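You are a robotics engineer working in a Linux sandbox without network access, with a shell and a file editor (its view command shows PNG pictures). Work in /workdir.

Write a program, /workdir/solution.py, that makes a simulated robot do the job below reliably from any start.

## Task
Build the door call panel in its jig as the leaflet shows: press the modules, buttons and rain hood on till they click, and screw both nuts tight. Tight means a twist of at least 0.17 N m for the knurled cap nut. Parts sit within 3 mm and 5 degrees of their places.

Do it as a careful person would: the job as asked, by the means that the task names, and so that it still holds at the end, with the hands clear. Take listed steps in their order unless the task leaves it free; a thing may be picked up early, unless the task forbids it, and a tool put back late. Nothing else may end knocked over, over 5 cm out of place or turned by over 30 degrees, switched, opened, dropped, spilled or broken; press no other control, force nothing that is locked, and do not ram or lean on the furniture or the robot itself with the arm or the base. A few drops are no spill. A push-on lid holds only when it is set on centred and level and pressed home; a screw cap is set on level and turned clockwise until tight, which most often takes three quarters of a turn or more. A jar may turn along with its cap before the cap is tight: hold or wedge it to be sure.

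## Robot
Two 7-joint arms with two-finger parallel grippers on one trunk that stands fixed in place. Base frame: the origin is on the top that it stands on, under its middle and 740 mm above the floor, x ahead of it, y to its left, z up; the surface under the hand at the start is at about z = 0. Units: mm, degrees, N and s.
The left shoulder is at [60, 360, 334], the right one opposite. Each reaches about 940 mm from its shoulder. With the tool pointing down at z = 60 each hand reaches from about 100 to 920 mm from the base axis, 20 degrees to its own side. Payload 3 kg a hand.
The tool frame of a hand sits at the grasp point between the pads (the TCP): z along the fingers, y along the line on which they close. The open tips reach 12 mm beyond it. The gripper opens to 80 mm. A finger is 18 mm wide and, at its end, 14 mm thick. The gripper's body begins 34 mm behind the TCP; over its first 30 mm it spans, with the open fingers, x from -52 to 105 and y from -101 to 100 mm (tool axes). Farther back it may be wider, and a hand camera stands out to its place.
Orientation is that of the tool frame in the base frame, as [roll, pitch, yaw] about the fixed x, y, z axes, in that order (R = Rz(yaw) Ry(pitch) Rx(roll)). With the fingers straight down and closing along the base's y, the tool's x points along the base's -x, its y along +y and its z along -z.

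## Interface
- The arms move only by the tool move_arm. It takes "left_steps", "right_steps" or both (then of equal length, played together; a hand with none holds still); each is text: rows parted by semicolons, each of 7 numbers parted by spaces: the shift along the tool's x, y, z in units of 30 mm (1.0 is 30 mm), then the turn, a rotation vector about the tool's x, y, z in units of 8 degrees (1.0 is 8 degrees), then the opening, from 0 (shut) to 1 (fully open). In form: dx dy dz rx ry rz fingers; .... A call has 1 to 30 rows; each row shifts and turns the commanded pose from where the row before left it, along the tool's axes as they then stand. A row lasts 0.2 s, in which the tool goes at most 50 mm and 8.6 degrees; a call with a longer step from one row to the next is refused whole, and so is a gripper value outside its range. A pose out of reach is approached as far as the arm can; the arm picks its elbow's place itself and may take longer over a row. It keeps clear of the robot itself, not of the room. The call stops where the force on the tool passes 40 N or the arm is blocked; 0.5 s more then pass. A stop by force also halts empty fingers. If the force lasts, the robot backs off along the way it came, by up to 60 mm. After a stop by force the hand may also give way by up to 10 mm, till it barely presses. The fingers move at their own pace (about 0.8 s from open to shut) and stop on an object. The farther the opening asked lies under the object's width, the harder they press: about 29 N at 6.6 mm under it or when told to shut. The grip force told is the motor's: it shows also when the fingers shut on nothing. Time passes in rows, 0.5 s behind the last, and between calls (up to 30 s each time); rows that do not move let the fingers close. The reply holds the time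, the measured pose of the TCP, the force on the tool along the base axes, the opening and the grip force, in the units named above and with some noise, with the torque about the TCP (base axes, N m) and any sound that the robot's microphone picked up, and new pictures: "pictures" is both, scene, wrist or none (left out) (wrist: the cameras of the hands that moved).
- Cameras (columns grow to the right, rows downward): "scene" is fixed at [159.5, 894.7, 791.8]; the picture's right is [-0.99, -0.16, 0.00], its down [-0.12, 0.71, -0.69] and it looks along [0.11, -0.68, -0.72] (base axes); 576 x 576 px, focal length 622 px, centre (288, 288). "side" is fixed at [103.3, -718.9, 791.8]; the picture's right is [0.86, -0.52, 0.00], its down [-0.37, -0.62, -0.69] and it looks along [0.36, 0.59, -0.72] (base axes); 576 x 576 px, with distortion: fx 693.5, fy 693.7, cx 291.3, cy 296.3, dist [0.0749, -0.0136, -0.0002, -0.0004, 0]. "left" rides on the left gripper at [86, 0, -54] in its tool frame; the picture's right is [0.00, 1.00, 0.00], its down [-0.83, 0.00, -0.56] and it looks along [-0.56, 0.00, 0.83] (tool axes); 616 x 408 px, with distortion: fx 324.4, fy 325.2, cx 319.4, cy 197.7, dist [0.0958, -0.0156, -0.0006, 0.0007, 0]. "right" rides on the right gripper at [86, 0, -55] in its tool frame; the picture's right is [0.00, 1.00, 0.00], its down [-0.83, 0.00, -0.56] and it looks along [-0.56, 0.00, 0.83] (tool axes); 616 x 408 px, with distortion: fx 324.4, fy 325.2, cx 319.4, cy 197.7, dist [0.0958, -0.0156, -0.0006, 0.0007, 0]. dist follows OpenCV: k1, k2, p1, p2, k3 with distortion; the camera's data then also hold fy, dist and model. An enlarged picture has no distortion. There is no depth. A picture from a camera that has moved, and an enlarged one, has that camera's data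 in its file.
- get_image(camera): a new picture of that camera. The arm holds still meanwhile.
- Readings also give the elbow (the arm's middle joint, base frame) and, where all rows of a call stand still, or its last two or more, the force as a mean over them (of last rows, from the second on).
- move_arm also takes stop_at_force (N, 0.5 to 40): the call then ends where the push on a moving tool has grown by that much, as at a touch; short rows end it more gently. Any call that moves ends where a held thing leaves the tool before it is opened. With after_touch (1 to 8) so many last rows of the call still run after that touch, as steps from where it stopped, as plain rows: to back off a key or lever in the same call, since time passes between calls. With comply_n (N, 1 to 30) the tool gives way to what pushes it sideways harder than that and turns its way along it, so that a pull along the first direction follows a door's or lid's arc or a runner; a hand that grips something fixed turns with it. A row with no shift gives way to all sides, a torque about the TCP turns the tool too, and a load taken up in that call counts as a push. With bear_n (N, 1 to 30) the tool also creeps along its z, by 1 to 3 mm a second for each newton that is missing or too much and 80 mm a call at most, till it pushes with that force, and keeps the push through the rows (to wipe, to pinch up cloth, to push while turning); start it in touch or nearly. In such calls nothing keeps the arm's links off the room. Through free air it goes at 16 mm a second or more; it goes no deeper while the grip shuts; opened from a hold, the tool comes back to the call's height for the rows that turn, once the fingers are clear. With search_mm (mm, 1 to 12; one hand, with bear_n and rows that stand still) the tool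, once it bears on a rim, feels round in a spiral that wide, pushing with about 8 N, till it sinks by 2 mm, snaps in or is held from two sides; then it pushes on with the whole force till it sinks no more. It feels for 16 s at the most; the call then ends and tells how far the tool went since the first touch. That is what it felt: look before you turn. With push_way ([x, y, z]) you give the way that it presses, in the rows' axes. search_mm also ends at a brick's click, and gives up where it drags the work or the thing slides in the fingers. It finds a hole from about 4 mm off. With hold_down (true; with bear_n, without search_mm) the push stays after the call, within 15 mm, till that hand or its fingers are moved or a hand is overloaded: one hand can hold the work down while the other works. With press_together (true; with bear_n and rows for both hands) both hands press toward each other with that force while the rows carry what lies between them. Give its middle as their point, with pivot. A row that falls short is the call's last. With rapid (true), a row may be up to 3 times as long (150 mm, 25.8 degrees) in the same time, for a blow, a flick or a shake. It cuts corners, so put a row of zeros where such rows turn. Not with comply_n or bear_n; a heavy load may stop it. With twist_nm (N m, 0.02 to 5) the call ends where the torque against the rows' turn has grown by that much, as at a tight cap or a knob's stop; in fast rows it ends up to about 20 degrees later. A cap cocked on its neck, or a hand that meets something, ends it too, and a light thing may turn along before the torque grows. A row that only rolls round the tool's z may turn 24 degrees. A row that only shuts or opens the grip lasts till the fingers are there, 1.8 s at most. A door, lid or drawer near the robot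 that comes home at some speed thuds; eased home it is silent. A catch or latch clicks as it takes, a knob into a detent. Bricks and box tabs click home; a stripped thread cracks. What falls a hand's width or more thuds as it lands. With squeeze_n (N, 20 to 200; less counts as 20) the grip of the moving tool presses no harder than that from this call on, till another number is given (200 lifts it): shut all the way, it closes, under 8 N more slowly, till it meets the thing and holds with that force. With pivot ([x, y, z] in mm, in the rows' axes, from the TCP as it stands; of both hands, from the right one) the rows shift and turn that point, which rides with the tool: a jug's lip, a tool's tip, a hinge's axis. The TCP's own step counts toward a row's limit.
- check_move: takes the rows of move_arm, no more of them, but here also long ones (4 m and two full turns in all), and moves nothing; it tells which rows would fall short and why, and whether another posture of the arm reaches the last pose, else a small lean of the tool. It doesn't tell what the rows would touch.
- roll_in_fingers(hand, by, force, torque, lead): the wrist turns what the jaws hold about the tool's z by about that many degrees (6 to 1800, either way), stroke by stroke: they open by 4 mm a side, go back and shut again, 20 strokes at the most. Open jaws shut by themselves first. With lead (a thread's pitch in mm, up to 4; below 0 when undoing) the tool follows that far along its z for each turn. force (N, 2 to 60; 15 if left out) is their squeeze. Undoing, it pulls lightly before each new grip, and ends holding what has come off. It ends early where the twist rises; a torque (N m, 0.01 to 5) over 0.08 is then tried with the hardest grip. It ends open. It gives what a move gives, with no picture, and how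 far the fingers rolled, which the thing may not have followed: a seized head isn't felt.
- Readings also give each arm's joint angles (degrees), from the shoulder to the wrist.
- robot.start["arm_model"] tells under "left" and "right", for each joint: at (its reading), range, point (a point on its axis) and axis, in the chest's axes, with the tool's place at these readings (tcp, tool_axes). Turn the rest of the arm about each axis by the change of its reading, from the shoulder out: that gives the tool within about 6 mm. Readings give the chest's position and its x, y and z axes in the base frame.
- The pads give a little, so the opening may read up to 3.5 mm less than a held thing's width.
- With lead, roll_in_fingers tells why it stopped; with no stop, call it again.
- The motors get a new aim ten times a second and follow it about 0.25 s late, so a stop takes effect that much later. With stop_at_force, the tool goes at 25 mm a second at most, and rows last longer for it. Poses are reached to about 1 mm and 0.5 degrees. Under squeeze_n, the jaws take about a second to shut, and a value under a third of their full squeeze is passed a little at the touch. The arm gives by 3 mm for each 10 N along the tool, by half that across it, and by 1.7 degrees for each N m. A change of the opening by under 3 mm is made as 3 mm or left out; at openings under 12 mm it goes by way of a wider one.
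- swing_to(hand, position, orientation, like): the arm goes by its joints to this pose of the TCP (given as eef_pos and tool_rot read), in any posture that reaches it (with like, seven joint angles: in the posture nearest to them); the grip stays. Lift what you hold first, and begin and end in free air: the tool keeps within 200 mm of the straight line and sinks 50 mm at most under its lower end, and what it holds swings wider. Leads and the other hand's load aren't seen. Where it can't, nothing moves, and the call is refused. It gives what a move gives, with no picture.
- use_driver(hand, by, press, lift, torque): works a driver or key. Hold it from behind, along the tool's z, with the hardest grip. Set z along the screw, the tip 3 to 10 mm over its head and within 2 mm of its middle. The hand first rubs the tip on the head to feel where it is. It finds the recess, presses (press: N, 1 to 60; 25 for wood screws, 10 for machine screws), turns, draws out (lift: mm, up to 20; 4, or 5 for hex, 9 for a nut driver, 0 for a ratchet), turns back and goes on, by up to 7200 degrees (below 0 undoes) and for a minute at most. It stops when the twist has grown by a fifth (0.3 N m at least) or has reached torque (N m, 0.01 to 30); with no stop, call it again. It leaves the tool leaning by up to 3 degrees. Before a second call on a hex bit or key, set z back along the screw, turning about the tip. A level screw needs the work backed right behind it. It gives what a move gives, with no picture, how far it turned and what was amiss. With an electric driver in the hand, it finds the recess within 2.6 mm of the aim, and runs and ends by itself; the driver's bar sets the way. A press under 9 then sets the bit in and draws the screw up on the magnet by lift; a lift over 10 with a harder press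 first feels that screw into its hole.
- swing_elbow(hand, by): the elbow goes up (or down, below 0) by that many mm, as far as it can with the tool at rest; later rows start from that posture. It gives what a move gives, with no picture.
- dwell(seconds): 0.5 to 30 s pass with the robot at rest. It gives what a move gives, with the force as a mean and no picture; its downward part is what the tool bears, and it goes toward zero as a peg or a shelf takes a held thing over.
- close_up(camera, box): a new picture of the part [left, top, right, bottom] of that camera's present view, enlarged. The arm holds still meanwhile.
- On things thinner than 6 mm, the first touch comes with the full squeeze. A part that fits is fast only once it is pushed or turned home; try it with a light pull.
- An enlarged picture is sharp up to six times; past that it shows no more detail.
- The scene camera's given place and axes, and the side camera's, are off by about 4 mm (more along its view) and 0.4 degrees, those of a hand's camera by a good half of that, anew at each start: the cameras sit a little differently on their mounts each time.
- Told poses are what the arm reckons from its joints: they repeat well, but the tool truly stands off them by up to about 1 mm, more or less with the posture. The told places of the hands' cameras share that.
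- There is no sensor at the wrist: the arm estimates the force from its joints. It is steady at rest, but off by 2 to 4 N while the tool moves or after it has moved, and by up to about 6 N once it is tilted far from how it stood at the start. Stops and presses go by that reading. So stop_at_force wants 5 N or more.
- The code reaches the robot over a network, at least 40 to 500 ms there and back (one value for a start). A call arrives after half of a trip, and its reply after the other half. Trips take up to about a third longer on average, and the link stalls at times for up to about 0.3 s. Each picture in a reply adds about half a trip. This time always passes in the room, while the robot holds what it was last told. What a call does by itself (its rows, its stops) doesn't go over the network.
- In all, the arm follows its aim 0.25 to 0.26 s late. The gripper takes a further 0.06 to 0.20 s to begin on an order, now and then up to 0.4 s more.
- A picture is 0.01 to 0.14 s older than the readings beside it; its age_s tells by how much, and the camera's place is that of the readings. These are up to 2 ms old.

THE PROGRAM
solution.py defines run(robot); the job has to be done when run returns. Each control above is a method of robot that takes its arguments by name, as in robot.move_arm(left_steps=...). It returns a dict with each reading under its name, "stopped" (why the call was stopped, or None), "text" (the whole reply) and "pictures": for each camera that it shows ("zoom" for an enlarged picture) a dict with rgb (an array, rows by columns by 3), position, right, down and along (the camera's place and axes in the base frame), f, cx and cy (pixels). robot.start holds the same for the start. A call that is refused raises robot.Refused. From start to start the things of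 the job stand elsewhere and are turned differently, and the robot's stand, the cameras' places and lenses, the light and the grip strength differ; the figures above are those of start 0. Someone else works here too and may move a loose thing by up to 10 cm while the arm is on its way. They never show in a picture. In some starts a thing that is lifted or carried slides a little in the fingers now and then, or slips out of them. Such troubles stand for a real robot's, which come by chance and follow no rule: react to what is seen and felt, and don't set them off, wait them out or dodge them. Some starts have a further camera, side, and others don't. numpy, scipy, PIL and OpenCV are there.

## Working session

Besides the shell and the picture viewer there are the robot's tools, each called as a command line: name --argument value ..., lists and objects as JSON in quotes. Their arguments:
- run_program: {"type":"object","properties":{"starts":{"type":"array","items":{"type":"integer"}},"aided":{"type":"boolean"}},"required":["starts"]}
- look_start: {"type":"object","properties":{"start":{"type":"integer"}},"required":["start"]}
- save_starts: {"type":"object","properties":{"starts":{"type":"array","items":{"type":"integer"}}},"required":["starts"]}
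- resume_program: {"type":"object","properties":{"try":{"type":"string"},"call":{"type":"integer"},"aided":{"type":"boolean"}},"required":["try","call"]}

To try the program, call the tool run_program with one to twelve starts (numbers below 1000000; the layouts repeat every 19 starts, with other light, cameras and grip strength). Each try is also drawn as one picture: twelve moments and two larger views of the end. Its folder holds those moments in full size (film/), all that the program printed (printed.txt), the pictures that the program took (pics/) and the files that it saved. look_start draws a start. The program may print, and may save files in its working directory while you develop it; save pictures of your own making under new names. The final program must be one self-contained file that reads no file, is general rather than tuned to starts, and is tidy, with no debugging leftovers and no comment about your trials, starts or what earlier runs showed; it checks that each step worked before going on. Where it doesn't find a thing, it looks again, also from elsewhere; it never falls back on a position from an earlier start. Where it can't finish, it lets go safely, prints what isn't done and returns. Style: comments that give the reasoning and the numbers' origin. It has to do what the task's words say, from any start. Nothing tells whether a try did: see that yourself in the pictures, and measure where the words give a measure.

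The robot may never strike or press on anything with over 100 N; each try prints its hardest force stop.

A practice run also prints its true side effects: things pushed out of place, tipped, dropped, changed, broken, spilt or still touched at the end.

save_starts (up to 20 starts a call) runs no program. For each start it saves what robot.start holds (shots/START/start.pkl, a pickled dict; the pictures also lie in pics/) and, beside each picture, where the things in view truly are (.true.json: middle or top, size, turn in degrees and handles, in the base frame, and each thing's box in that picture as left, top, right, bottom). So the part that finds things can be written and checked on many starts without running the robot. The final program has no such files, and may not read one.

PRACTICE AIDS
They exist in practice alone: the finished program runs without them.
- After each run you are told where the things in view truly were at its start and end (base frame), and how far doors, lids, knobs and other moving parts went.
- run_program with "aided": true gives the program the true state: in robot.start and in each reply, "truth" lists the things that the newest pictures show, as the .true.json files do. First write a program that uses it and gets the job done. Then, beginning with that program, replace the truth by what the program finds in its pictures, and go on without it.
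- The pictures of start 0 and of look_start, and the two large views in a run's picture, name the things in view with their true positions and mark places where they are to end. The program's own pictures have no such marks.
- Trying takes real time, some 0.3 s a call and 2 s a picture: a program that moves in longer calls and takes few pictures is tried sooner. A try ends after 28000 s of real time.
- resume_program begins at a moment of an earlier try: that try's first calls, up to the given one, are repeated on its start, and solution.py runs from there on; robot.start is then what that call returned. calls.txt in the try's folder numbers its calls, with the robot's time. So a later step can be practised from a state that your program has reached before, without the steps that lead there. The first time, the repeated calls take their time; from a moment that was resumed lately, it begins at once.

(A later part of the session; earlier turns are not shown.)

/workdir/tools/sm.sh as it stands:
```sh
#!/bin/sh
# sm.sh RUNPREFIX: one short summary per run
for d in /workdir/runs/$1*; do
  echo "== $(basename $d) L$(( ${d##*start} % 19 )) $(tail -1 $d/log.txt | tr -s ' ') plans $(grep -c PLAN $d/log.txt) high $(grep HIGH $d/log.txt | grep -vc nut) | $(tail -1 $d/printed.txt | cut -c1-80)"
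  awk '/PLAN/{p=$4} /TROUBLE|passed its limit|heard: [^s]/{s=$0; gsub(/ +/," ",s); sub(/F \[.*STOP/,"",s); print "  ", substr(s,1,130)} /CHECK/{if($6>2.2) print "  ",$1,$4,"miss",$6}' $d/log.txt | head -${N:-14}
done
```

run_program --starts '[4085,4086,4087,4091,4094,4095,4097,4098,4099,4100,4102,4103]'

```text
start 4085: the program ran to its end; ended at 1683 s after 1007 calls; force stops 0; side effects: none; picture: runs/054_start4085/film.png
truly, at the start (base frame, mm): panel backplate middle [335.0, 101.0, 21.0], turned -94.0 degrees; long bus board middle [348.0, 469.0, 9.0], turned 87.0 degrees; panel fascia middle [432.0, 94.0, 10.0], turned -81.0 degrees; camera module middle [631.0, -230.0, 13.0], turned 68.0 degrees; speaker module middle [367.0, -191.0, 13.0], turned 137.0 degrees; red flat button middle [372.0, -247.0, 9.0], turned -1.0 degrees; yellow flat button middle [458.0, -270.0, 9.0], turned -118.0 degrees; green flat button middle [318.0, -113.0, 9.0], turned 31.0 degrees; blue flat button middle [188.0, 102.0, 9.0], turned 135.0 degrees; reader module middle [181.0, -202.0, 13.0], turned -134.0 degrees; knurled cap nut middle [454.0, -219.0, 7.0], turned 49.0 degrees; knurled cap nut middle [457.0, -159.0, 7.0], turned -128.0 degrees; rain hood middle [301.0, -286.0, 17.0], turned -149.0 degrees; leaflet middle [630.0, 195.0, 133.0], turned -96.0 degrees; sealed screw tub middle [696.0, -400.0, 32.0], turned -86.0 degrees; wire reel middle [686.0, -510.0, 24.0], turned -83.0 degrees
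truly, at the end (base frame, mm): panel backplate middle [256.0, 100.0, 31.0], turned -90.0 degrees; long bus board middle [256.0, 99.0, 29.0], turned -90.0 degrees; panel fascia middle [256.0, 100.0, 36.0], turned -90.0 degrees; camera module middle [257.0, 197.0, 35.0], turned -90.0 degrees; speaker module middle [257.0, 159.0, 35.0], turned -90.0 degrees; red flat button middle [256.0, 107.0, 35.0], turned -90.0 degrees; yellow flat button middle [256.0, 85.0, 35.0], turned -90.0 degrees; green flat button middle [256.0, 63.0, 35.0], turned 90.0 degrees; blue flat button middle [256.0, 41.0, 35.0], turned 90.0 degrees; reader module middle [256.0, 6.0, 35.0], turned -90.0 degrees; knurled cap nut middle [257.0, 229.0, 52.0], turned -169.0 degrees; knurled cap nut middle [256.0, -29.0, 52.0], turned -31.0 degrees; rain hood middle [257.0, 218.0, 54.0], turned -90.0 degrees
The panel is built.

start 4086: the program ran to its end; ended at 1972 s after 1203 calls; force stops 1, the hardest at 42 N; side effects: none; picture: runs/054_start4086/film.png
truly, at the start (base frame, mm): panel backplate middle [339.0, 197.0, 21.0], turned -95.0 degrees; long bus board middle [246.0, 518.0, 9.0], turned -19.0 degrees; panel fascia middle [460.0, 156.0, 10.0], turned 97.0 degrees; camera module middle [120.0, -23.0, 13.0], turned 123.0 degrees; speaker module middle [339.0, -88.0, 13.0], turned 51.0 degrees; red flat button middle [372.0, -188.0, 9.0], turned -35.0 degrees; yellow flat button middle [92.0, -154.0, 9.0], turned -126.0 degrees; green flat button middle [485.0, -287.0, 9.0], turned -26.0 degrees; blue flat button middle [305.0, -252.0, 9.0], turned -57.0 degrees; reader module middle [238.0, -162.0, 13.0], turned -54.0 degrees; knurled cap nut middle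 [238.0, -37.0, 7.0], turned 98.0 degrees; knurled cap nut middle [280.0, -95.0, 7.0], turned 159.0 degrees; rain hood middle [455.0, -220.0, 17.0], turned 174.0 degrees; leaflet middle [642.0, 131.0, 133.0], turned -98.0 degrees; sealed screw tub middle [696.0, -350.0, 32.0], turned -86.0 degrees; wire reel middle [686.0, -460.0, 24.0], turned -83.0 degrees
truly, at the end (base frame, mm): panel backplate middle [256.0, 150.0, 31.0], turned -90.0 degrees; long bus board middle [256.0, 150.0, 29.0], turned -90.0 degrees; panel fascia middle [256.0, 150.0, 36.0], turned -90.0 degrees; camera module middle [256.0, 248.0, 35.0], turned 90.0 degrees; speaker module middle [256.0, 210.0, 35.0], turned -90.0 degrees; red flat button middle [256.0, 158.0, 35.0], turned -90.0 degrees; yellow flat button middle [256.0, 136.0, 35.0], turned 92.0 degrees; green flat button middle [256.0, 114.0, 35.0], turned -89.0 degrees; blue flat button middle [256.0, 92.0, 35.0], turned -90.0 degrees; reader module middle [256.0, 57.0, 35.0], turned 90.0 degrees; knurled cap nut middle [255.0, 279.0, 52.0], turned 141.0 degrees; knurled cap nut middle [256.0, 21.0, 52.0], turned 77.0 degrees; rain hood middle [256.0, 268.0, 54.0], turned -90.0 degrees
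The panel is built.

start 4087: the program ran to its end; ended at 1715 s after 986 calls; force stops 1, the hardest at 44 N; side effects: none; picture: runs/054_start4087/film.png
truly, at the start (base frame, mm): panel backplate middle [330.0, 84.0, 21.0], turned -90.0 degrees; long bus board middle [461.0, 369.0, 9.0], turned -9.0 degrees; panel fascia middle [471.0, 118.0, 10.0], turned -91.0 degrees; camera module middle [324.0, -313.0, 13.0], turned -162.0 degrees; speaker module middle [529.0, -307.0, 13.0], turned 99.0 degrees; red flat button middle [345.0, -129.0, 9.0], turned -70.0 degrees; yellow flat button middle [401.0, 20.0, 9.0], turned -20.0 degrees; green flat button middle [428.0, -281.0, 9.0], turned -62.0 degrees; blue flat button middle [472.0, -382.0, 9.0], turned -151.0 degrees; reader module middle [477.0, -178.0, 13.0], turned -149.0 degrees; knurled cap nut middle [403.0, -218.0, 7.0], turned -68.0 degrees; knurled cap nut middle [164.0, -16.0, 7.0], turned -79.0 degrees; rain hood middle [306.0, -222.0, 17.0], turned -94.0 degrees; leaflet middle [648.0, 35.0, 133.0], turned -87.0 degrees; sealed screw tub middle [696.0, -450.0, 32.0], turned -86.0 degrees; wire reel middle [686.0, -560.0, 24.0], turned -83.0 degrees
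truly, at the end (base frame, mm): panel backplate middle [256.0, 50.0, 31.0], turned -90.0 degrees; long bus board middle [256.0, 51.0, 29.0], turned -90.0 degrees; panel fascia middle [256.0, 51.0, 36.0], turned -90.0 degrees; camera module middle [256.0, 149.0, 35.0], turned -90.0 degrees; speaker module middle [256.0, 111.0, 35.0], turned -90.0 degrees; red flat button middle [256.0, 59.0, 35.0], turned -90.0 degrees; yellow flat button middle [256.0, 37.0, 35.0], turned -91.0 degrees; green flat button middle [255.0, 15.0, 35.0], turned -90.0 degrees; blue flat button middle [255.0, -7.0, 35.0], turned 90.0 degrees; reader module middle [255.0, -42.0, 35.0], turned 90.0 degrees; knurled cap nut middle [255.0, -79.0, 52.0], turned -68.0 degrees; knurled cap nut middle [257.0, 179.0, 52.0], turned -172.0 degrees; rain hood middle [256.0, 168.0, 54.0], turned -90.0 degrees
The panel is built.

start 4091: the program ran to its end; ended at 1869 s after 989 calls; force stops 1, the hardest at 42 N; side effects: none; picture: runs/054_start4091/film.png
truly, at the start (base frame, mm): panel backplate middle [344.0, 181.0, 21.0], turned -88.0 degrees; long bus board middle [357.0, 591.0, 9.0], turned 127.0 degrees; panel fascia middle [439.0, 266.0, 10.0], turned 87.0 degrees; camera module middle [300.0, -125.0, 13.0], turned 167.0 degrees; speaker module middle [400.0, -5.0, 13.0], turned -120.0 degrees; red flat button middle [246.0, -73.0, 9.0], turned 115.0 degrees; yellow flat button middle [304.0, -58.0, 9.0], turned -18.0 degrees; green flat button middle [368.0, -145.0, 9.0], turned 98.0 degrees; blue flat button middle [493.0, -303.0, 9.0], turned 34.0 degrees; reader module middle [187.0, -62.0, 13.0], turned 76.0 degrees; knurled cap nut middle [374.0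, -213.0, 7.0], turned -174.0 degrees; knurled cap nut middle [454.0, 47.0, 7.0], turned 1.0 degrees; rain hood middle [450.0, -201.0, 17.0], turned 116.0 degrees; leaflet middle [655.0, 157.0, 133.0], turned -83.0 degrees; sealed screw tub middle [696.0, -350.0, 32.0], turned -86.0 degrees; wire reel middle [686.0, -460.0, 24.0], turned -83.0 degrees
truly, at the end (base frame, mm): panel backplate middle [256.0, 149.0, 31.0], turned -90.0 degrees; long bus board middle [255.0, 150.0, 29.0], turned -90.0 degrees; panel fascia middle [255.0, 149.0, 36.0], turned -90.0 degrees; camera module middle [255.0, 248.0, 35.0], turned 90.0 degrees; speaker module middle [255.0, 210.0, 35.0], turned -90.0 degrees; red flat button middle [255.0, 158.0, 35.0], turned -90.0 degrees; yellow flat button middle [255.0, 136.0, 35.0], turned -90.0 degrees; green flat button middle [256.0, 114.0, 35.0], turned 91.0 degrees; blue flat button middle [256.0, 92.0, 35.0], turned -90.0 degrees; reader module middle [256.0, 57.0, 35.0], turned 90.0 degrees; knurled cap nut middle [256.0, 20.0, 52.0], turned -62.0 degrees; knurled cap nut middle [256.0, 278.0, 52.0], turned -140.0 degrees; rain hood middle [255.0, 267.0, 54.0], turned -90.0 degrees
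The panel is built.

start 4094: the program ran to its end; ended at 3393 s after 1998 calls; force stops 0; side effects: none; picture: runs/054_start4094/film.png
truly, at the start (base frame, mm): panel backplate middle [346.0, 123.0, 21.0], turned -93.0 degrees; long bus board middle [365.0, 414.0, 9.0], turned 4.0 degrees; panel fascia middle [436.0, 92.0, 10.0], turned -95.0 degrees; camera module middle [188.0, -112.0, 13.0], turned -124.0 degrees; speaker module middle [282.0, -123.0, 13.0], turned 99.0 degrees; red flat button middle [163.0, 120.0, 9.0], turned 141.0 degrees; yellow flat button middle [334.0, -329.0, 9.0], turned 43.0 degrees; green flat button middle [186.0, 11.0, 9.0], turned -43.0 degrees; blue flat button middle [212.0, -242.0, 9.0], turned -92.0 degrees; reader module middle [329.0, -185.0, 13.0], turned -169.0 degrees; knurled cap nut middle [432.0, -126.0, 7.0], turned 157.0 degrees; knurled cap nut middle [47.0, -91.0, 7.0], turned 42.0 degrees; rain hood middle [423.0, -245.0, 17.0], turned 84.0 degrees; leaflet middle [612.0, 172.0, 133.0], turned -88.0 degrees; wire reel middle [686.0, -460.0, 24.0], turned -83.0 degrees; sealed screw tub middle [696.0, -350.0, 32.0], turned -86.0 degrees
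truly, at the end (base frame, mm): panel backplate middle [256.0, 151.0, 31.0], turned -90.0 degrees; long bus board middle [256.0, 150.0, 29.0], turned -90.0 degrees; panel fascia middle [377.0, 144.0, 10.0], turned -93.0 degrees; camera module middle [256.0, 248.0, 35.0], turned 90.0 degrees; speaker module middle [256.0, 210.0, 35.0], turned 90.0 degrees; red flat button middle [256.0, 158.0, 35.0], turned 89.0 degrees; yellow flat button middle [256.0, 136.0, 35.0], turned 90.0 degrees; green flat button middle [256.0, 114.0, 35.0], turned -90.0 degrees; blue flat button middle [256.0, 92.0, 35.0], turned -90.0 degrees; reader module middle [256.0, 57.0, 35.0], turned 90.0 degrees; knurled cap nut middle [432.0, -126.0, 7.0], turned 157.0 degrees; knurled cap nut middle [47.0, -91.0, 7.0], turned 42.0 degrees; rain hood middle [423.0, -245.0, 17.0], turned 84.0 degrees
Giving up: the fascia could not be fitted.
Not done: fascia, nut, nut, hood.

start 4095: the program ran to its end; ended at 2010 s after 1093 calls; force stops 1, the hardest at 42 N; side effects: none; picture: runs/054_start4095/film.png
truly, at the start (base frame, mm): panel backplate middle [347.0, 82.0, 21.0], turned -91.0 degrees; long bus board middle [381.0, 500.0, 9.0], turned 167.0 degrees; panel fascia middle [439.0, 214.0, 10.0], turned -92.0 degrees; camera module middle [180.0, -20.0, 13.0], turned -163.0 degrees; speaker module middle [295.0, -219.0, 13.0], turned 133.0 degrees; red flat button middle [377.0, -147.0, 9.0], turned -147.0 degrees; yellow flat button middle [453.0, -1.0, 9.0], turned 53.0 degrees; green flat button middle [135.0, 114.0, 9.0], turned -15.0 degrees; blue flat button middle [195.0, 87.0, 9.0], turned -68.0 degrees; reader module middle [175.0, -158.0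, 13.0], turned -56.0 degrees; knurled cap nut middle [300.0, -126.0, 7.0], turned 133.0 degrees; knurled cap nut middle [198.0, -93.0, 7.0], turned 163.0 degrees; rain hood middle [494.0, -193.0, 17.0], turned 51.0 degrees; leaflet middle [656.0, 159.0, 133.0], turned -84.0 degrees; sealed screw tub middle [696.0, -300.0, 32.0], turned -86.0 degrees; wire reel middle [686.0, -410.0, 24.0], turned -83.0 degrees
truly, at the end (base frame, mm): panel backplate middle [256.0, 200.0, 31.0], turned -90.0 degrees; long bus board middle [257.0, 201.0, 29.0], turned -90.0 degrees; panel fascia middle [257.0, 201.0, 36.0], turned -90.0 degrees; camera module middle [257.0, 299.0, 35.0], turned 90.0 degrees; speaker module middle [257.0, 261.0, 35.0], turned -90.0 degrees; red flat button middle [257.0, 209.0, 35.0], turned -90.0 degrees; yellow flat button middle [256.0, 187.0, 35.0], turned 90.0 degrees; green flat button middle [256.0, 165.0, 35.0], turned -90.0 degrees; blue flat button middle [256.0, 143.0, 35.0], turned 90.0 degrees; reader module middle [256.0, 108.0, 35.0], turned 90.0 degrees; knurled cap nut middle [255.0, 71.0, 52.0], turned 161.0 degrees; knurled cap nut middle [257.0, 329.0, 52.0], turned 90.0 degrees; rain hood middle [257.0, 318.0, 54.0], turned -90.0 degrees
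The panel is built.

start 4097: the program ran to its end; ended at 2184 s after 1226 calls; force stops 0; side effects: none; picture: runs/054_start4097/film.png
truly, at the start (base frame, mm): panel backplate middle [344.0, 217.0, 21.0], turned -85.0 degrees; long bus board middle [434.0, 500.0, 9.0], turned 159.0 degrees; panel fascia middle [484.0, 178.0, 10.0], turned -79.0 degrees; camera module middle [134.0, 57.0, 13.0], turned -91.0 degrees; speaker module middle [261.0, 2.0, 13.0], turned 32.0 degrees; red flat button middle [336.0, -157.0, 9.0], turned -85.0 degrees; yellow flat button middle [455.0, -99.0, 9.0], turned 154.0 degrees; green flat button middle [56.0, 112.0, 9.0], turned -89.0 degrees; blue flat button middle [373.0, -74.0, 9.0], turned 64.0 degrees; reader module middle [367.0, -11.0, 13.0], turned 72.0 degrees; knurled cap nut middle [197.0, -137.0, 7.0], turned 161.0 degrees; knurled cap nut middle [467.0, -4.0, 7.0], turned -24.0 degrees; rain hood middle [591.0, -170.0, 17.0], turned 177.0 degrees; leaflet middle [665.0, 200.0, 133.0], turned -91.0 degrees; sealed screw tub middle [696.0, -300.0, 32.0], turned -86.0 degrees; wire reel middle [686.0, -410.0, 24.0], turned -83.0 degrees
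truly, at the end (base frame, mm): panel backplate middle [256.0, 201.0, 31.0], turned -90.0 degrees; long bus board middle [256.0, 201.0, 29.0], turned -90.0 degrees; panel fascia middle [257.0, 200.0, 36.0], turned -90.0 degrees; camera module middle [257.0, 299.0, 35.0], turned 90.0 degrees; speaker module middle [257.0, 261.0, 35.0], turned 90.0 degrees; red flat button middle [256.0, 209.0, 35.0], turned -90.0 degrees; yellow flat button middle [256.0, 187.0, 35.0], turned 90.0 degrees; green flat button middle [256.0, 165.0, 35.0], turned -89.0 degrees; blue flat button middle [256.0, 143.0, 35.0], turned 90.0 degrees; reader module middle [256.0, 108.0, 35.0], turned 90.0 degrees; knurled cap nut middle [256.0, 72.0, 52.0], turned -145.0 degrees; knurled cap nut middle [257.0, 330.0, 52.0], turned 53.0 degrees; rain hood middle [257.0, 318.0, 54.0], turned -89.0 degrees
The panel is built.

start 4098: the program ran to its end; ended at 2109 s after 1273 calls; force stops 0; side effects: none; picture: runs/054_start4098/film.png
truly, at the start (base frame, mm): panel backplate middle [309.0, 254.0, 21.0], turned -90.0 degrees; long bus board middle [252.0, 504.0, 9.0], turned -172.0 degrees; panel fascia middle [393.0, 213.0, 10.0], turned -87.0 degrees; camera module middle [271.0, -162.0, 13.0], turned -72.0 degrees; speaker module middle [286.0, -98.0, 13.0], turned -179.0 degrees; red flat button middle [322.0, -229.0, 9.0], turned -152.0 degrees; yellow flat button middle [489.0, -200.0, 9.0], turned 63.0 degrees; green flat button middle [242.0, -36.0, 9.0], turned 94.0 degrees; blue flat button middle [307.0, 14.0, 9.0], turned -26.0 degrees; reader module middle [439.0, -278.0, 13.0], turned 25.0 degrees; knurled cap nut middle [218.0, -174.0, 7.0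], turned -149.0 degrees; knurled cap nut middle [524.0, -66.0, 7.0], turned -148.0 degrees; rain hood middle [369.0, -143.0, 17.0], turned -88.0 degrees; leaflet middle [605.0, 205.0, 133.0], turned -91.0 degrees; sealed screw tub middle [646.0, -300.0, 32.0], turned -86.0 degrees; wire reel middle [636.0, -410.0, 24.0], turned -83.0 degrees
truly, at the end (base frame, mm): panel backplate middle [205.0, 200.0, 31.0], turned -90.0 degrees; long bus board middle [205.0, 200.0, 29.0], turned -90.0 degrees; panel fascia middle [205.0, 200.0, 36.0], turned -90.0 degrees; camera module middle [205.0, 298.0, 35.0], turned -90.0 degrees; speaker module middle [205.0, 260.0, 35.0], turned 90.0 degrees; red flat button middle [205.0, 208.0, 35.0], turned 90.0 degrees; yellow flat button middle [205.0, 186.0, 35.0], turned 90.0 degrees; green flat button middle [205.0, 164.0, 35.0], turned 90.0 degrees; blue flat button middle [205.0, 142.0, 35.0], turned 90.0 degrees; reader module middle [205.0, 107.0, 35.0], turned -90.0 degrees; knurled cap nut middle [205.0, 71.0, 52.0], turned -9.0 degrees; knurled cap nut middle [205.0, 329.0, 52.0], turned -56.0 degrees; rain hood middle [205.0, 318.0, 54.0], turned -89.0 degrees
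The panel is built.

start 4099: the program ran to its end; ended at 1957 s after 1299 calls; force stops 0; side effects: none; picture: runs/054_start4099/film.png
truly, at the start (base frame, mm): panel backplate middle [354.0, 267.0, 21.0], turned -91.0 degrees; long bus board middle [389.0, 636.0, 9.0], turned 93.0 degrees; panel fascia middle [451.0, 274.0, 10.0], turned -94.0 degrees; camera module middle [470.0, 49.0, 13.0], turned -66.0 degrees; speaker module middle [519.0, -55.0, 13.0], turned 95.0 degrees; red flat button middle [427.0, 1.0, 9.0], turned 91.0 degrees; yellow flat button middle [330.0, -11.0, 9.0], turned -102.0 degrees; green flat button middle [209.0, -7.0, 9.0], turned 171.0 degrees; blue flat button middle [212.0, -156.0, 9.0], turned 104.0 degrees; reader module middle [337.0, -179.0, 13.0], turned 28.0 degrees; knurled cap nut middle [523.0, -143.0, 7.0], turned -18.0 degrees; knurled cap nut middle [349.0, -99.0, 7.0], turned -106.0 degrees; rain hood middle [177.0, -229.0, 17.0], turned 66.0 degrees; sealed screw tub middle [696.0, -250.0, 32.0], turned -86.0 degrees; wire reel middle [686.0, -360.0, 24.0], turned -83.0 degrees; leaflet middle [658.0, 133.0, 133.0], turned -88.0 degrees
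truly, at the end (base frame, mm): panel backplate middle [257.0, 251.0, 31.0], turned -90.0 degrees; long bus board middle [256.0, 251.0, 29.0], turned -90.0 degrees; panel fascia middle [256.0, 251.0, 36.0], turned -90.0 degrees; camera module middle [257.0, 349.0, 35.0], turned 90.0 degrees; speaker module middle [257.0, 311.0, 35.0], turned -91.0 degrees; red flat button middle [256.0, 259.0, 35.0], turned 90.0 degrees; yellow flat button middle [256.0, 237.0, 35.0], turned 90.0 degrees; green flat button middle [256.0, 215.0, 35.0], turned 90.0 degrees; blue flat button middle [256.0, 193.0, 35.0], turned 90.0 degrees; reader module middle [256.0, 158.0, 35.0], turned -90.0 degrees; knurled cap nut middle [257.0, 380.0, 52.0], turned -134.0 degrees; knurled cap nut middle [257.0, 122.0, 52.0], turned -164.0 degrees; rain hood middle [257.0, 369.0, 54.0], turned -90.0 degrees
The panel is built.

start 4100: the program ran to its end; ended at 2120 s after 1297 calls; force stops 0; side effects: none; picture: runs/054_start4100/film.png
truly, at the start (base frame, mm): panel backplate middle [298.0, 273.0, 21.0], turned -83.0 degrees; long bus board middle [317.0, 520.0, 9.0], turned 156.0 degrees; panel fascia middle [422.0, 209.0, 10.0], turned -92.0 degrees; camera module middle [544.0, -79.0, 13.0], turned -178.0 degrees; speaker module middle [338.0, -226.0, 13.0], turned 142.0 degrees; red flat button middle [159.0, -58.0, 9.0], turned -134.0 degrees; yellow flat button middle [121.0, -7.0, 9.0], turned -92.0 degrees; green flat button middle [151.0, -213.0, 9.0], turned -87.0 degrees; blue flat button middle [424.0, -117.0, 9.0], turned 4.0 degrees; reader module middle [230.0, -127.0, 13.0], turned 55.0 degrees; knurled cap nut middle [373.0, -119.0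, 7.0], turned 77.0 degrees; knurled cap nut middle [387.0, -40.0, 7.0], turned 130.0 degrees; rain hood middle [291.0, 31.0, 17.0], turned 34.0 degrees; leaflet middle [612.0, 274.0, 133.0], turned -93.0 degrees; sealed screw tub middle [646.0, -300.0, 32.0], turned -86.0 degrees; wire reel middle [636.0, -410.0, 24.0], turned -83.0 degrees
truly, at the end (base frame, mm): panel backplate middle [206.0, 200.0, 31.0], turned -90.0 degrees; long bus board middle [206.0, 200.0, 29.0], turned -90.0 degrees; panel fascia middle [206.0, 200.0, 36.0], turned -90.0 degrees; camera module middle [206.0, 298.0, 35.0], turned -90.0 degrees; speaker module middle [206.0, 260.0, 35.0], turned 90.0 degrees; red flat button middle [206.0, 208.0, 35.0], turned 90.0 degrees; yellow flat button middle [207.0, 186.0, 35.0], turned 90.0 degrees; green flat button middle [207.0, 164.0, 35.0], turned -90.0 degrees; blue flat button middle [207.0, 142.0, 35.0], turned -90.0 degrees; reader module middle [207.0, 107.0, 35.0], turned 90.0 degrees; knurled cap nut middle [206.0, 71.0, 52.0], turned -71.0 degrees; knurled cap nut middle [205.0, 329.0, 52.0], turned 89.0 degrees; rain hood middle [205.0, 318.0, 54.0], turned -90.0 degrees
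The panel is built.

start 4102: the program ran to its end; ended at 1873 s after 1112 calls; force stops 0; side effects: none; picture: runs/054_start4102/film.png
truly, at the start (base frame, mm): panel backplate middle [326.0, 310.0, 21.0], turned -90.0 degrees; long bus board middle [196.0, 511.0, 9.0], turned -169.0 degrees; panel fascia middle [431.0, 350.0, 10.0], turned -77.0 degrees; camera module middle [264.0, 47.0, 13.0], turned 149.0 degrees; speaker module middle [328.0, -198.0, 13.0], turned 44.0 degrees; red flat button middle [455.0, -148.0, 9.0], turned 12.0 degrees; yellow flat button middle [176.0, 83.0, 9.0], turned -4.0 degrees; green flat button middle [343.0, -75.0, 9.0], turned 0.0 degrees; blue flat button middle [173.0, -21.0, 9.0], turned 126.0 degrees; reader module middle [399.0, 73.0, 13.0], turned -115.0 degrees; knurled cap nut middle [193.0, 206.0, 7.0], turned 49.0 degrees; knurled cap nut middle [97.0, -11.0, 7.0], turned -42.0 degrees; rain hood middle [411.0, -49.0, 17.0], turned -100.0 degrees; leaflet middle [637.0, 133.0, 133.0], turned -87.0 degrees; sealed screw tub middle [696.0, -250.0, 32.0], turned -86.0 degrees; wire reel middle [686.0, -360.0, 24.0], turned -83.0 degrees
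truly, at the end (base frame, mm): panel backplate middle [257.0, 250.0, 31.0], turned -90.0 degrees; long bus board middle [257.0, 250.0, 29.0], turned -90.0 degrees; panel fascia middle [257.0, 250.0, 36.0], turned -90.0 degrees; camera module middle [257.0, 348.0, 35.0], turned -90.0 degrees; speaker module middle [257.0, 310.0, 35.0], turned -90.0 degrees; red flat button middle [257.0, 258.0, 35.0], turned -90.0 degrees; yellow flat button middle [257.0, 236.0, 35.0], turned -90.0 degrees; green flat button middle [257.0, 214.0, 35.0], turned 90.0 degrees; blue flat button middle [257.0, 192.0, 35.0], turned 89.0 degrees; reader module middle [257.0, 157.0, 35.0], turned 89.0 degrees; knurled cap nut middle [257.0, 379.0, 52.0], turned -20.0 degrees; knurled cap nut middle [257.0, 121.0, 52.0], turned 35.0 degrees; rain hood middle [257.0, 368.0, 54.0], turned -89.0 degrees
The panel is built.

start 4103: the program ran to its end; ended at 1577 s after 975 calls; force stops 0; side effects: none; picture: runs/054_start4103/film.png
truly, at the start (base frame, mm): panel backplate middle [345.0, 41.0, 21.0], turned -96.0 degrees; long bus board middle [322.0, 329.0, 9.0], turned -51.0 degrees; panel fascia middle [456.0, 91.0, 10.0], turned -89.0 degrees; camera module middle [460.0, -260.0, 13.0], turned 108.0 degrees; speaker module middle [363.0, -207.0, 13.0], turned 60.0 degrees; red flat button middle [487.0, -194.0, 9.0], turned -22.0 degrees; yellow flat button middle [432.0, -330.0, 9.0], turned 47.0 degrees; green flat button middle [173.0, -79.0, 9.0], turned 138.0 degrees; blue flat button middle [431.0, -190.0, 9.0], turned 97.0 degrees; reader module middle [489.0, -110.0, 13.0], turned 141.0 degrees; knurled cap nut middle [279.0, -226.0, 7.0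], turned -1.0 degrees; knurled cap nut middle [359.0, -431.0, 7.0], turned 85.0 degrees; rain hood middle [70.0, -211.0, 17.0], turned 42.0 degrees; leaflet middle [666.0, 24.0, 133.0], turned -93.0 degrees; sealed screw tub middle [696.0, -450.0, 32.0], turned -86.0 degrees; wire reel middle [686.0, -560.0, 24.0], turned -83.0 degrees
truly, at the end (base frame, mm): panel backplate middle [256.0, 49.0, 31.0], turned -90.0 degrees; long bus board middle [255.0, 49.0, 29.0], turned -90.0 degrees; panel fascia middle [255.0, 49.0, 36.0], turned -90.0 degrees; camera module middle [255.0, 147.0, 35.0], turned -90.0 degrees; speaker module middle [255.0, 109.0, 35.0], turned 90.0 degrees; red flat button middle [255.0, 57.0, 35.0], turned -90.0 degrees; yellow flat button middle [256.0, 35.0, 35.0], turned 90.0 degrees; green flat button middle [256.0, 13.0, 35.0], turned -90.0 degrees; blue flat button middle [256.0, -9.0, 35.0], turned -90.0 degrees; reader module middle [256.0, -44.0, 35.0], turned -90.0 degrees; knurled cap nut middle [256.0, -80.0, 52.0], turned -114.0 degrees; knurled cap nut middle [255.0, 178.0, 52.0], turned 153.0 degrees; rain hood middle [255.0, 167.0, 54.0], turned -90.0 degrees
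The panel is built.
```

```bash
cd /workdir; N=8 tools/sm.sh 054 | cut -c1-150; grep -n "PLAN fascia" runs/054_start4094/log.txt | cut -c1-130
```

```text
== 054_start4085 L0 1007 1682.9 END cpu 67 plans 19 high 8 | The panel is built.
   141 board miss 4.8
    141 209.1 TROUBLE the board is not home yet
    247 371.4 TROUBLE the camera does not go onto its seat
== 054_start4086 L1 1203 1972.0 END cpu 129 plans 25 high 7 | The panel is built.
    124 178.6 TROUBLE the board slipped out of the fingers
    177 256.2 TROUBLE the nut slipped out of the fingers
    229 343.7 press r z 46.2  heard: snap stopped in row 11 (right hand): the force on the tool passed its limit at 42 N (the reading
    500 798.2 travel r z 108.8  heard: thud stopped (right hand): the held thing left the tool; the commanded pose is now the measure
    500 798.2 TROUBLE the green slipped out of the fingers
== 054_start4087 L2  986 1714.6 END cpu 80 plans 20 high 6 | The panel is built.
    170 256.1 TROUBLE the camera does not go onto its seat
    241 367.9 TROUBLE the speaker is not where it was
    972 1690.5 press r z 65.2  heard: snap stopped in row 9 (right hand): the force on the tool passed its limit at 44 N (the reading
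== 054_start4091 L6  989 1869.0 END cpu 68 plans 20 high 8 | The panel is built.
    188 325.9 TROUBLE the camera does not go onto its seat
    241 415.2 TROUBLE the speaker is not where it was
    385 698.9 press r z 43.7  heard: snap stopped in row 10 (right hand): the force on the tool passed its limit at 42 N (the reading
== 054_start4094 L9 1998 3393.0 END cpu 324 plans 36 high 13 | Not done: fascia, nut, nut, hood.
    190 248.9 TROUBLE the camera does not go onto its seat
    734 1113.8 TROUBLE the fascia slipped out of the fingers
    791 1209.3 TROUBLE no way is found to move the fascia
    906 1418.6 TROUBLE no way is found to move the fascia
    978 1551.5 TROUBLE no way is found to move the fascia
   1018 1624.7 TROUBLE no way is found to move the fascia
   1108 1783.4 TROUBLE no way is found to move the fascia
   1180 1922.9 TROUBLE no way is found to move the fascia
== 054_start4095 L10 1093 2009.6 END cpu 80 plans 21 high 9 | The panel is built.
    270 470.0 TROUBLE the camera does not go onto its seat
    584 1045.7 press r z 43.7  heard: snap stopped in row 10 (right hand): the force on the tool passed its limit at 42 N (the readin
   1059 1949.3 TROUBLE the hood is not home yet
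== 054_start4097 L12 1226 2183.4 END cpu 112 plans 26 high 5 | The panel is built.
    265 451.0 TROUBLE the camera does not go onto its seat
    366 623.8 TROUBLE the red slipped out of the fingers
    642 1147.3 TROUBLE the blue slipped out of the fingers
   1191 2123.2 TROUBLE the hood is not home yet
== 054_start4098 L13 1273 2108.4 END cpu 163 plans 24 high 3 | The panel is built.
    268 444.2 TROUBLE the camera does not go onto its seat
    315 523.3 TROUBLE the camera is not home yet
   1209 2008.5 TROUBLE the hood is not home yet
   1237 2058.9 TROUBLE the hood is not home yet
== 054_start4099 L14 1299 1956.6 END cpu 124 plans 27 high 7 | The panel is built.
    215 283.4 TROUBLE the camera does not go onto its seat
    291 400.8 TROUBLE the speaker slipped out of the fingers
    332 458.6 TROUBLE the speaker slipped out of the fingers
    509 738.4 TROUBLE the yellow is not where it was
   1260 1901.9 TROUBLE the hood is not home yet
== 054_start4100 L15 1297 2119.5 END cpu 173 plans 24 high 3 | The panel is built.
    228 344.4 TROUBLE the camera does not go onto its seat
   1264 2066.8 TROUBLE the hood is not home yet
== 054_start4102 L17 1112 1872.9 END cpu 153 plans 22 high 7 | The panel is built.
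   1082 1819.9 TROUBLE the hood is not home yet
== 054_start4103 L18  975 1577.0 END cpu 78 plans 19 high 5 | The panel is built.
    179 248.5 TROUBLE the camera does not go onto its seat
190: 705 1066.5 PLAN fascia cpu 94 right cost 0.5 w 48 lean 0/0 G 20.0 0.0 17.5 180.0 0.0 0.0 -> seat
198: 791 1209.3 PLAN fascia cpu 107
204: 906 1418.6 PLAN fascia cpu 127
207: 978 1551.5 PLAN fascia cpu 140
211:1018 1624.7 PLAN fascia cpu 151
217:1108 1783.4 PLAN fascia cpu 171
220:1180 1922.9 PLAN fascia cpu 183
226:1225 2002.7 PLAN fascia cpu 194
232:1270 2084.5 PLAN fascia cpu 205
235:1342 2218.9 PLAN fascia cpu 216
239:1382 2294.4 PLAN fascia cpu 226
243:1422 2368.5 PLAN fascia cpu 236
246:1493 2501.0 PLAN fascia cpu 248
250:1533 2575.9 PLAN fascia cpu 258
254:1573 2651.2 PLAN fascia cpu 268
257:1645 2786.5 PLAN fascia cpu 279
267:1768 2999.6 PLAN fascia cpu 298
279:1926 3274.8 PLAN fascia cpu 320 right cost 1.0 w 48 lean 0/0 G -60.0 0.0 19.5 180.0 0.0 0.0 -> seat
```

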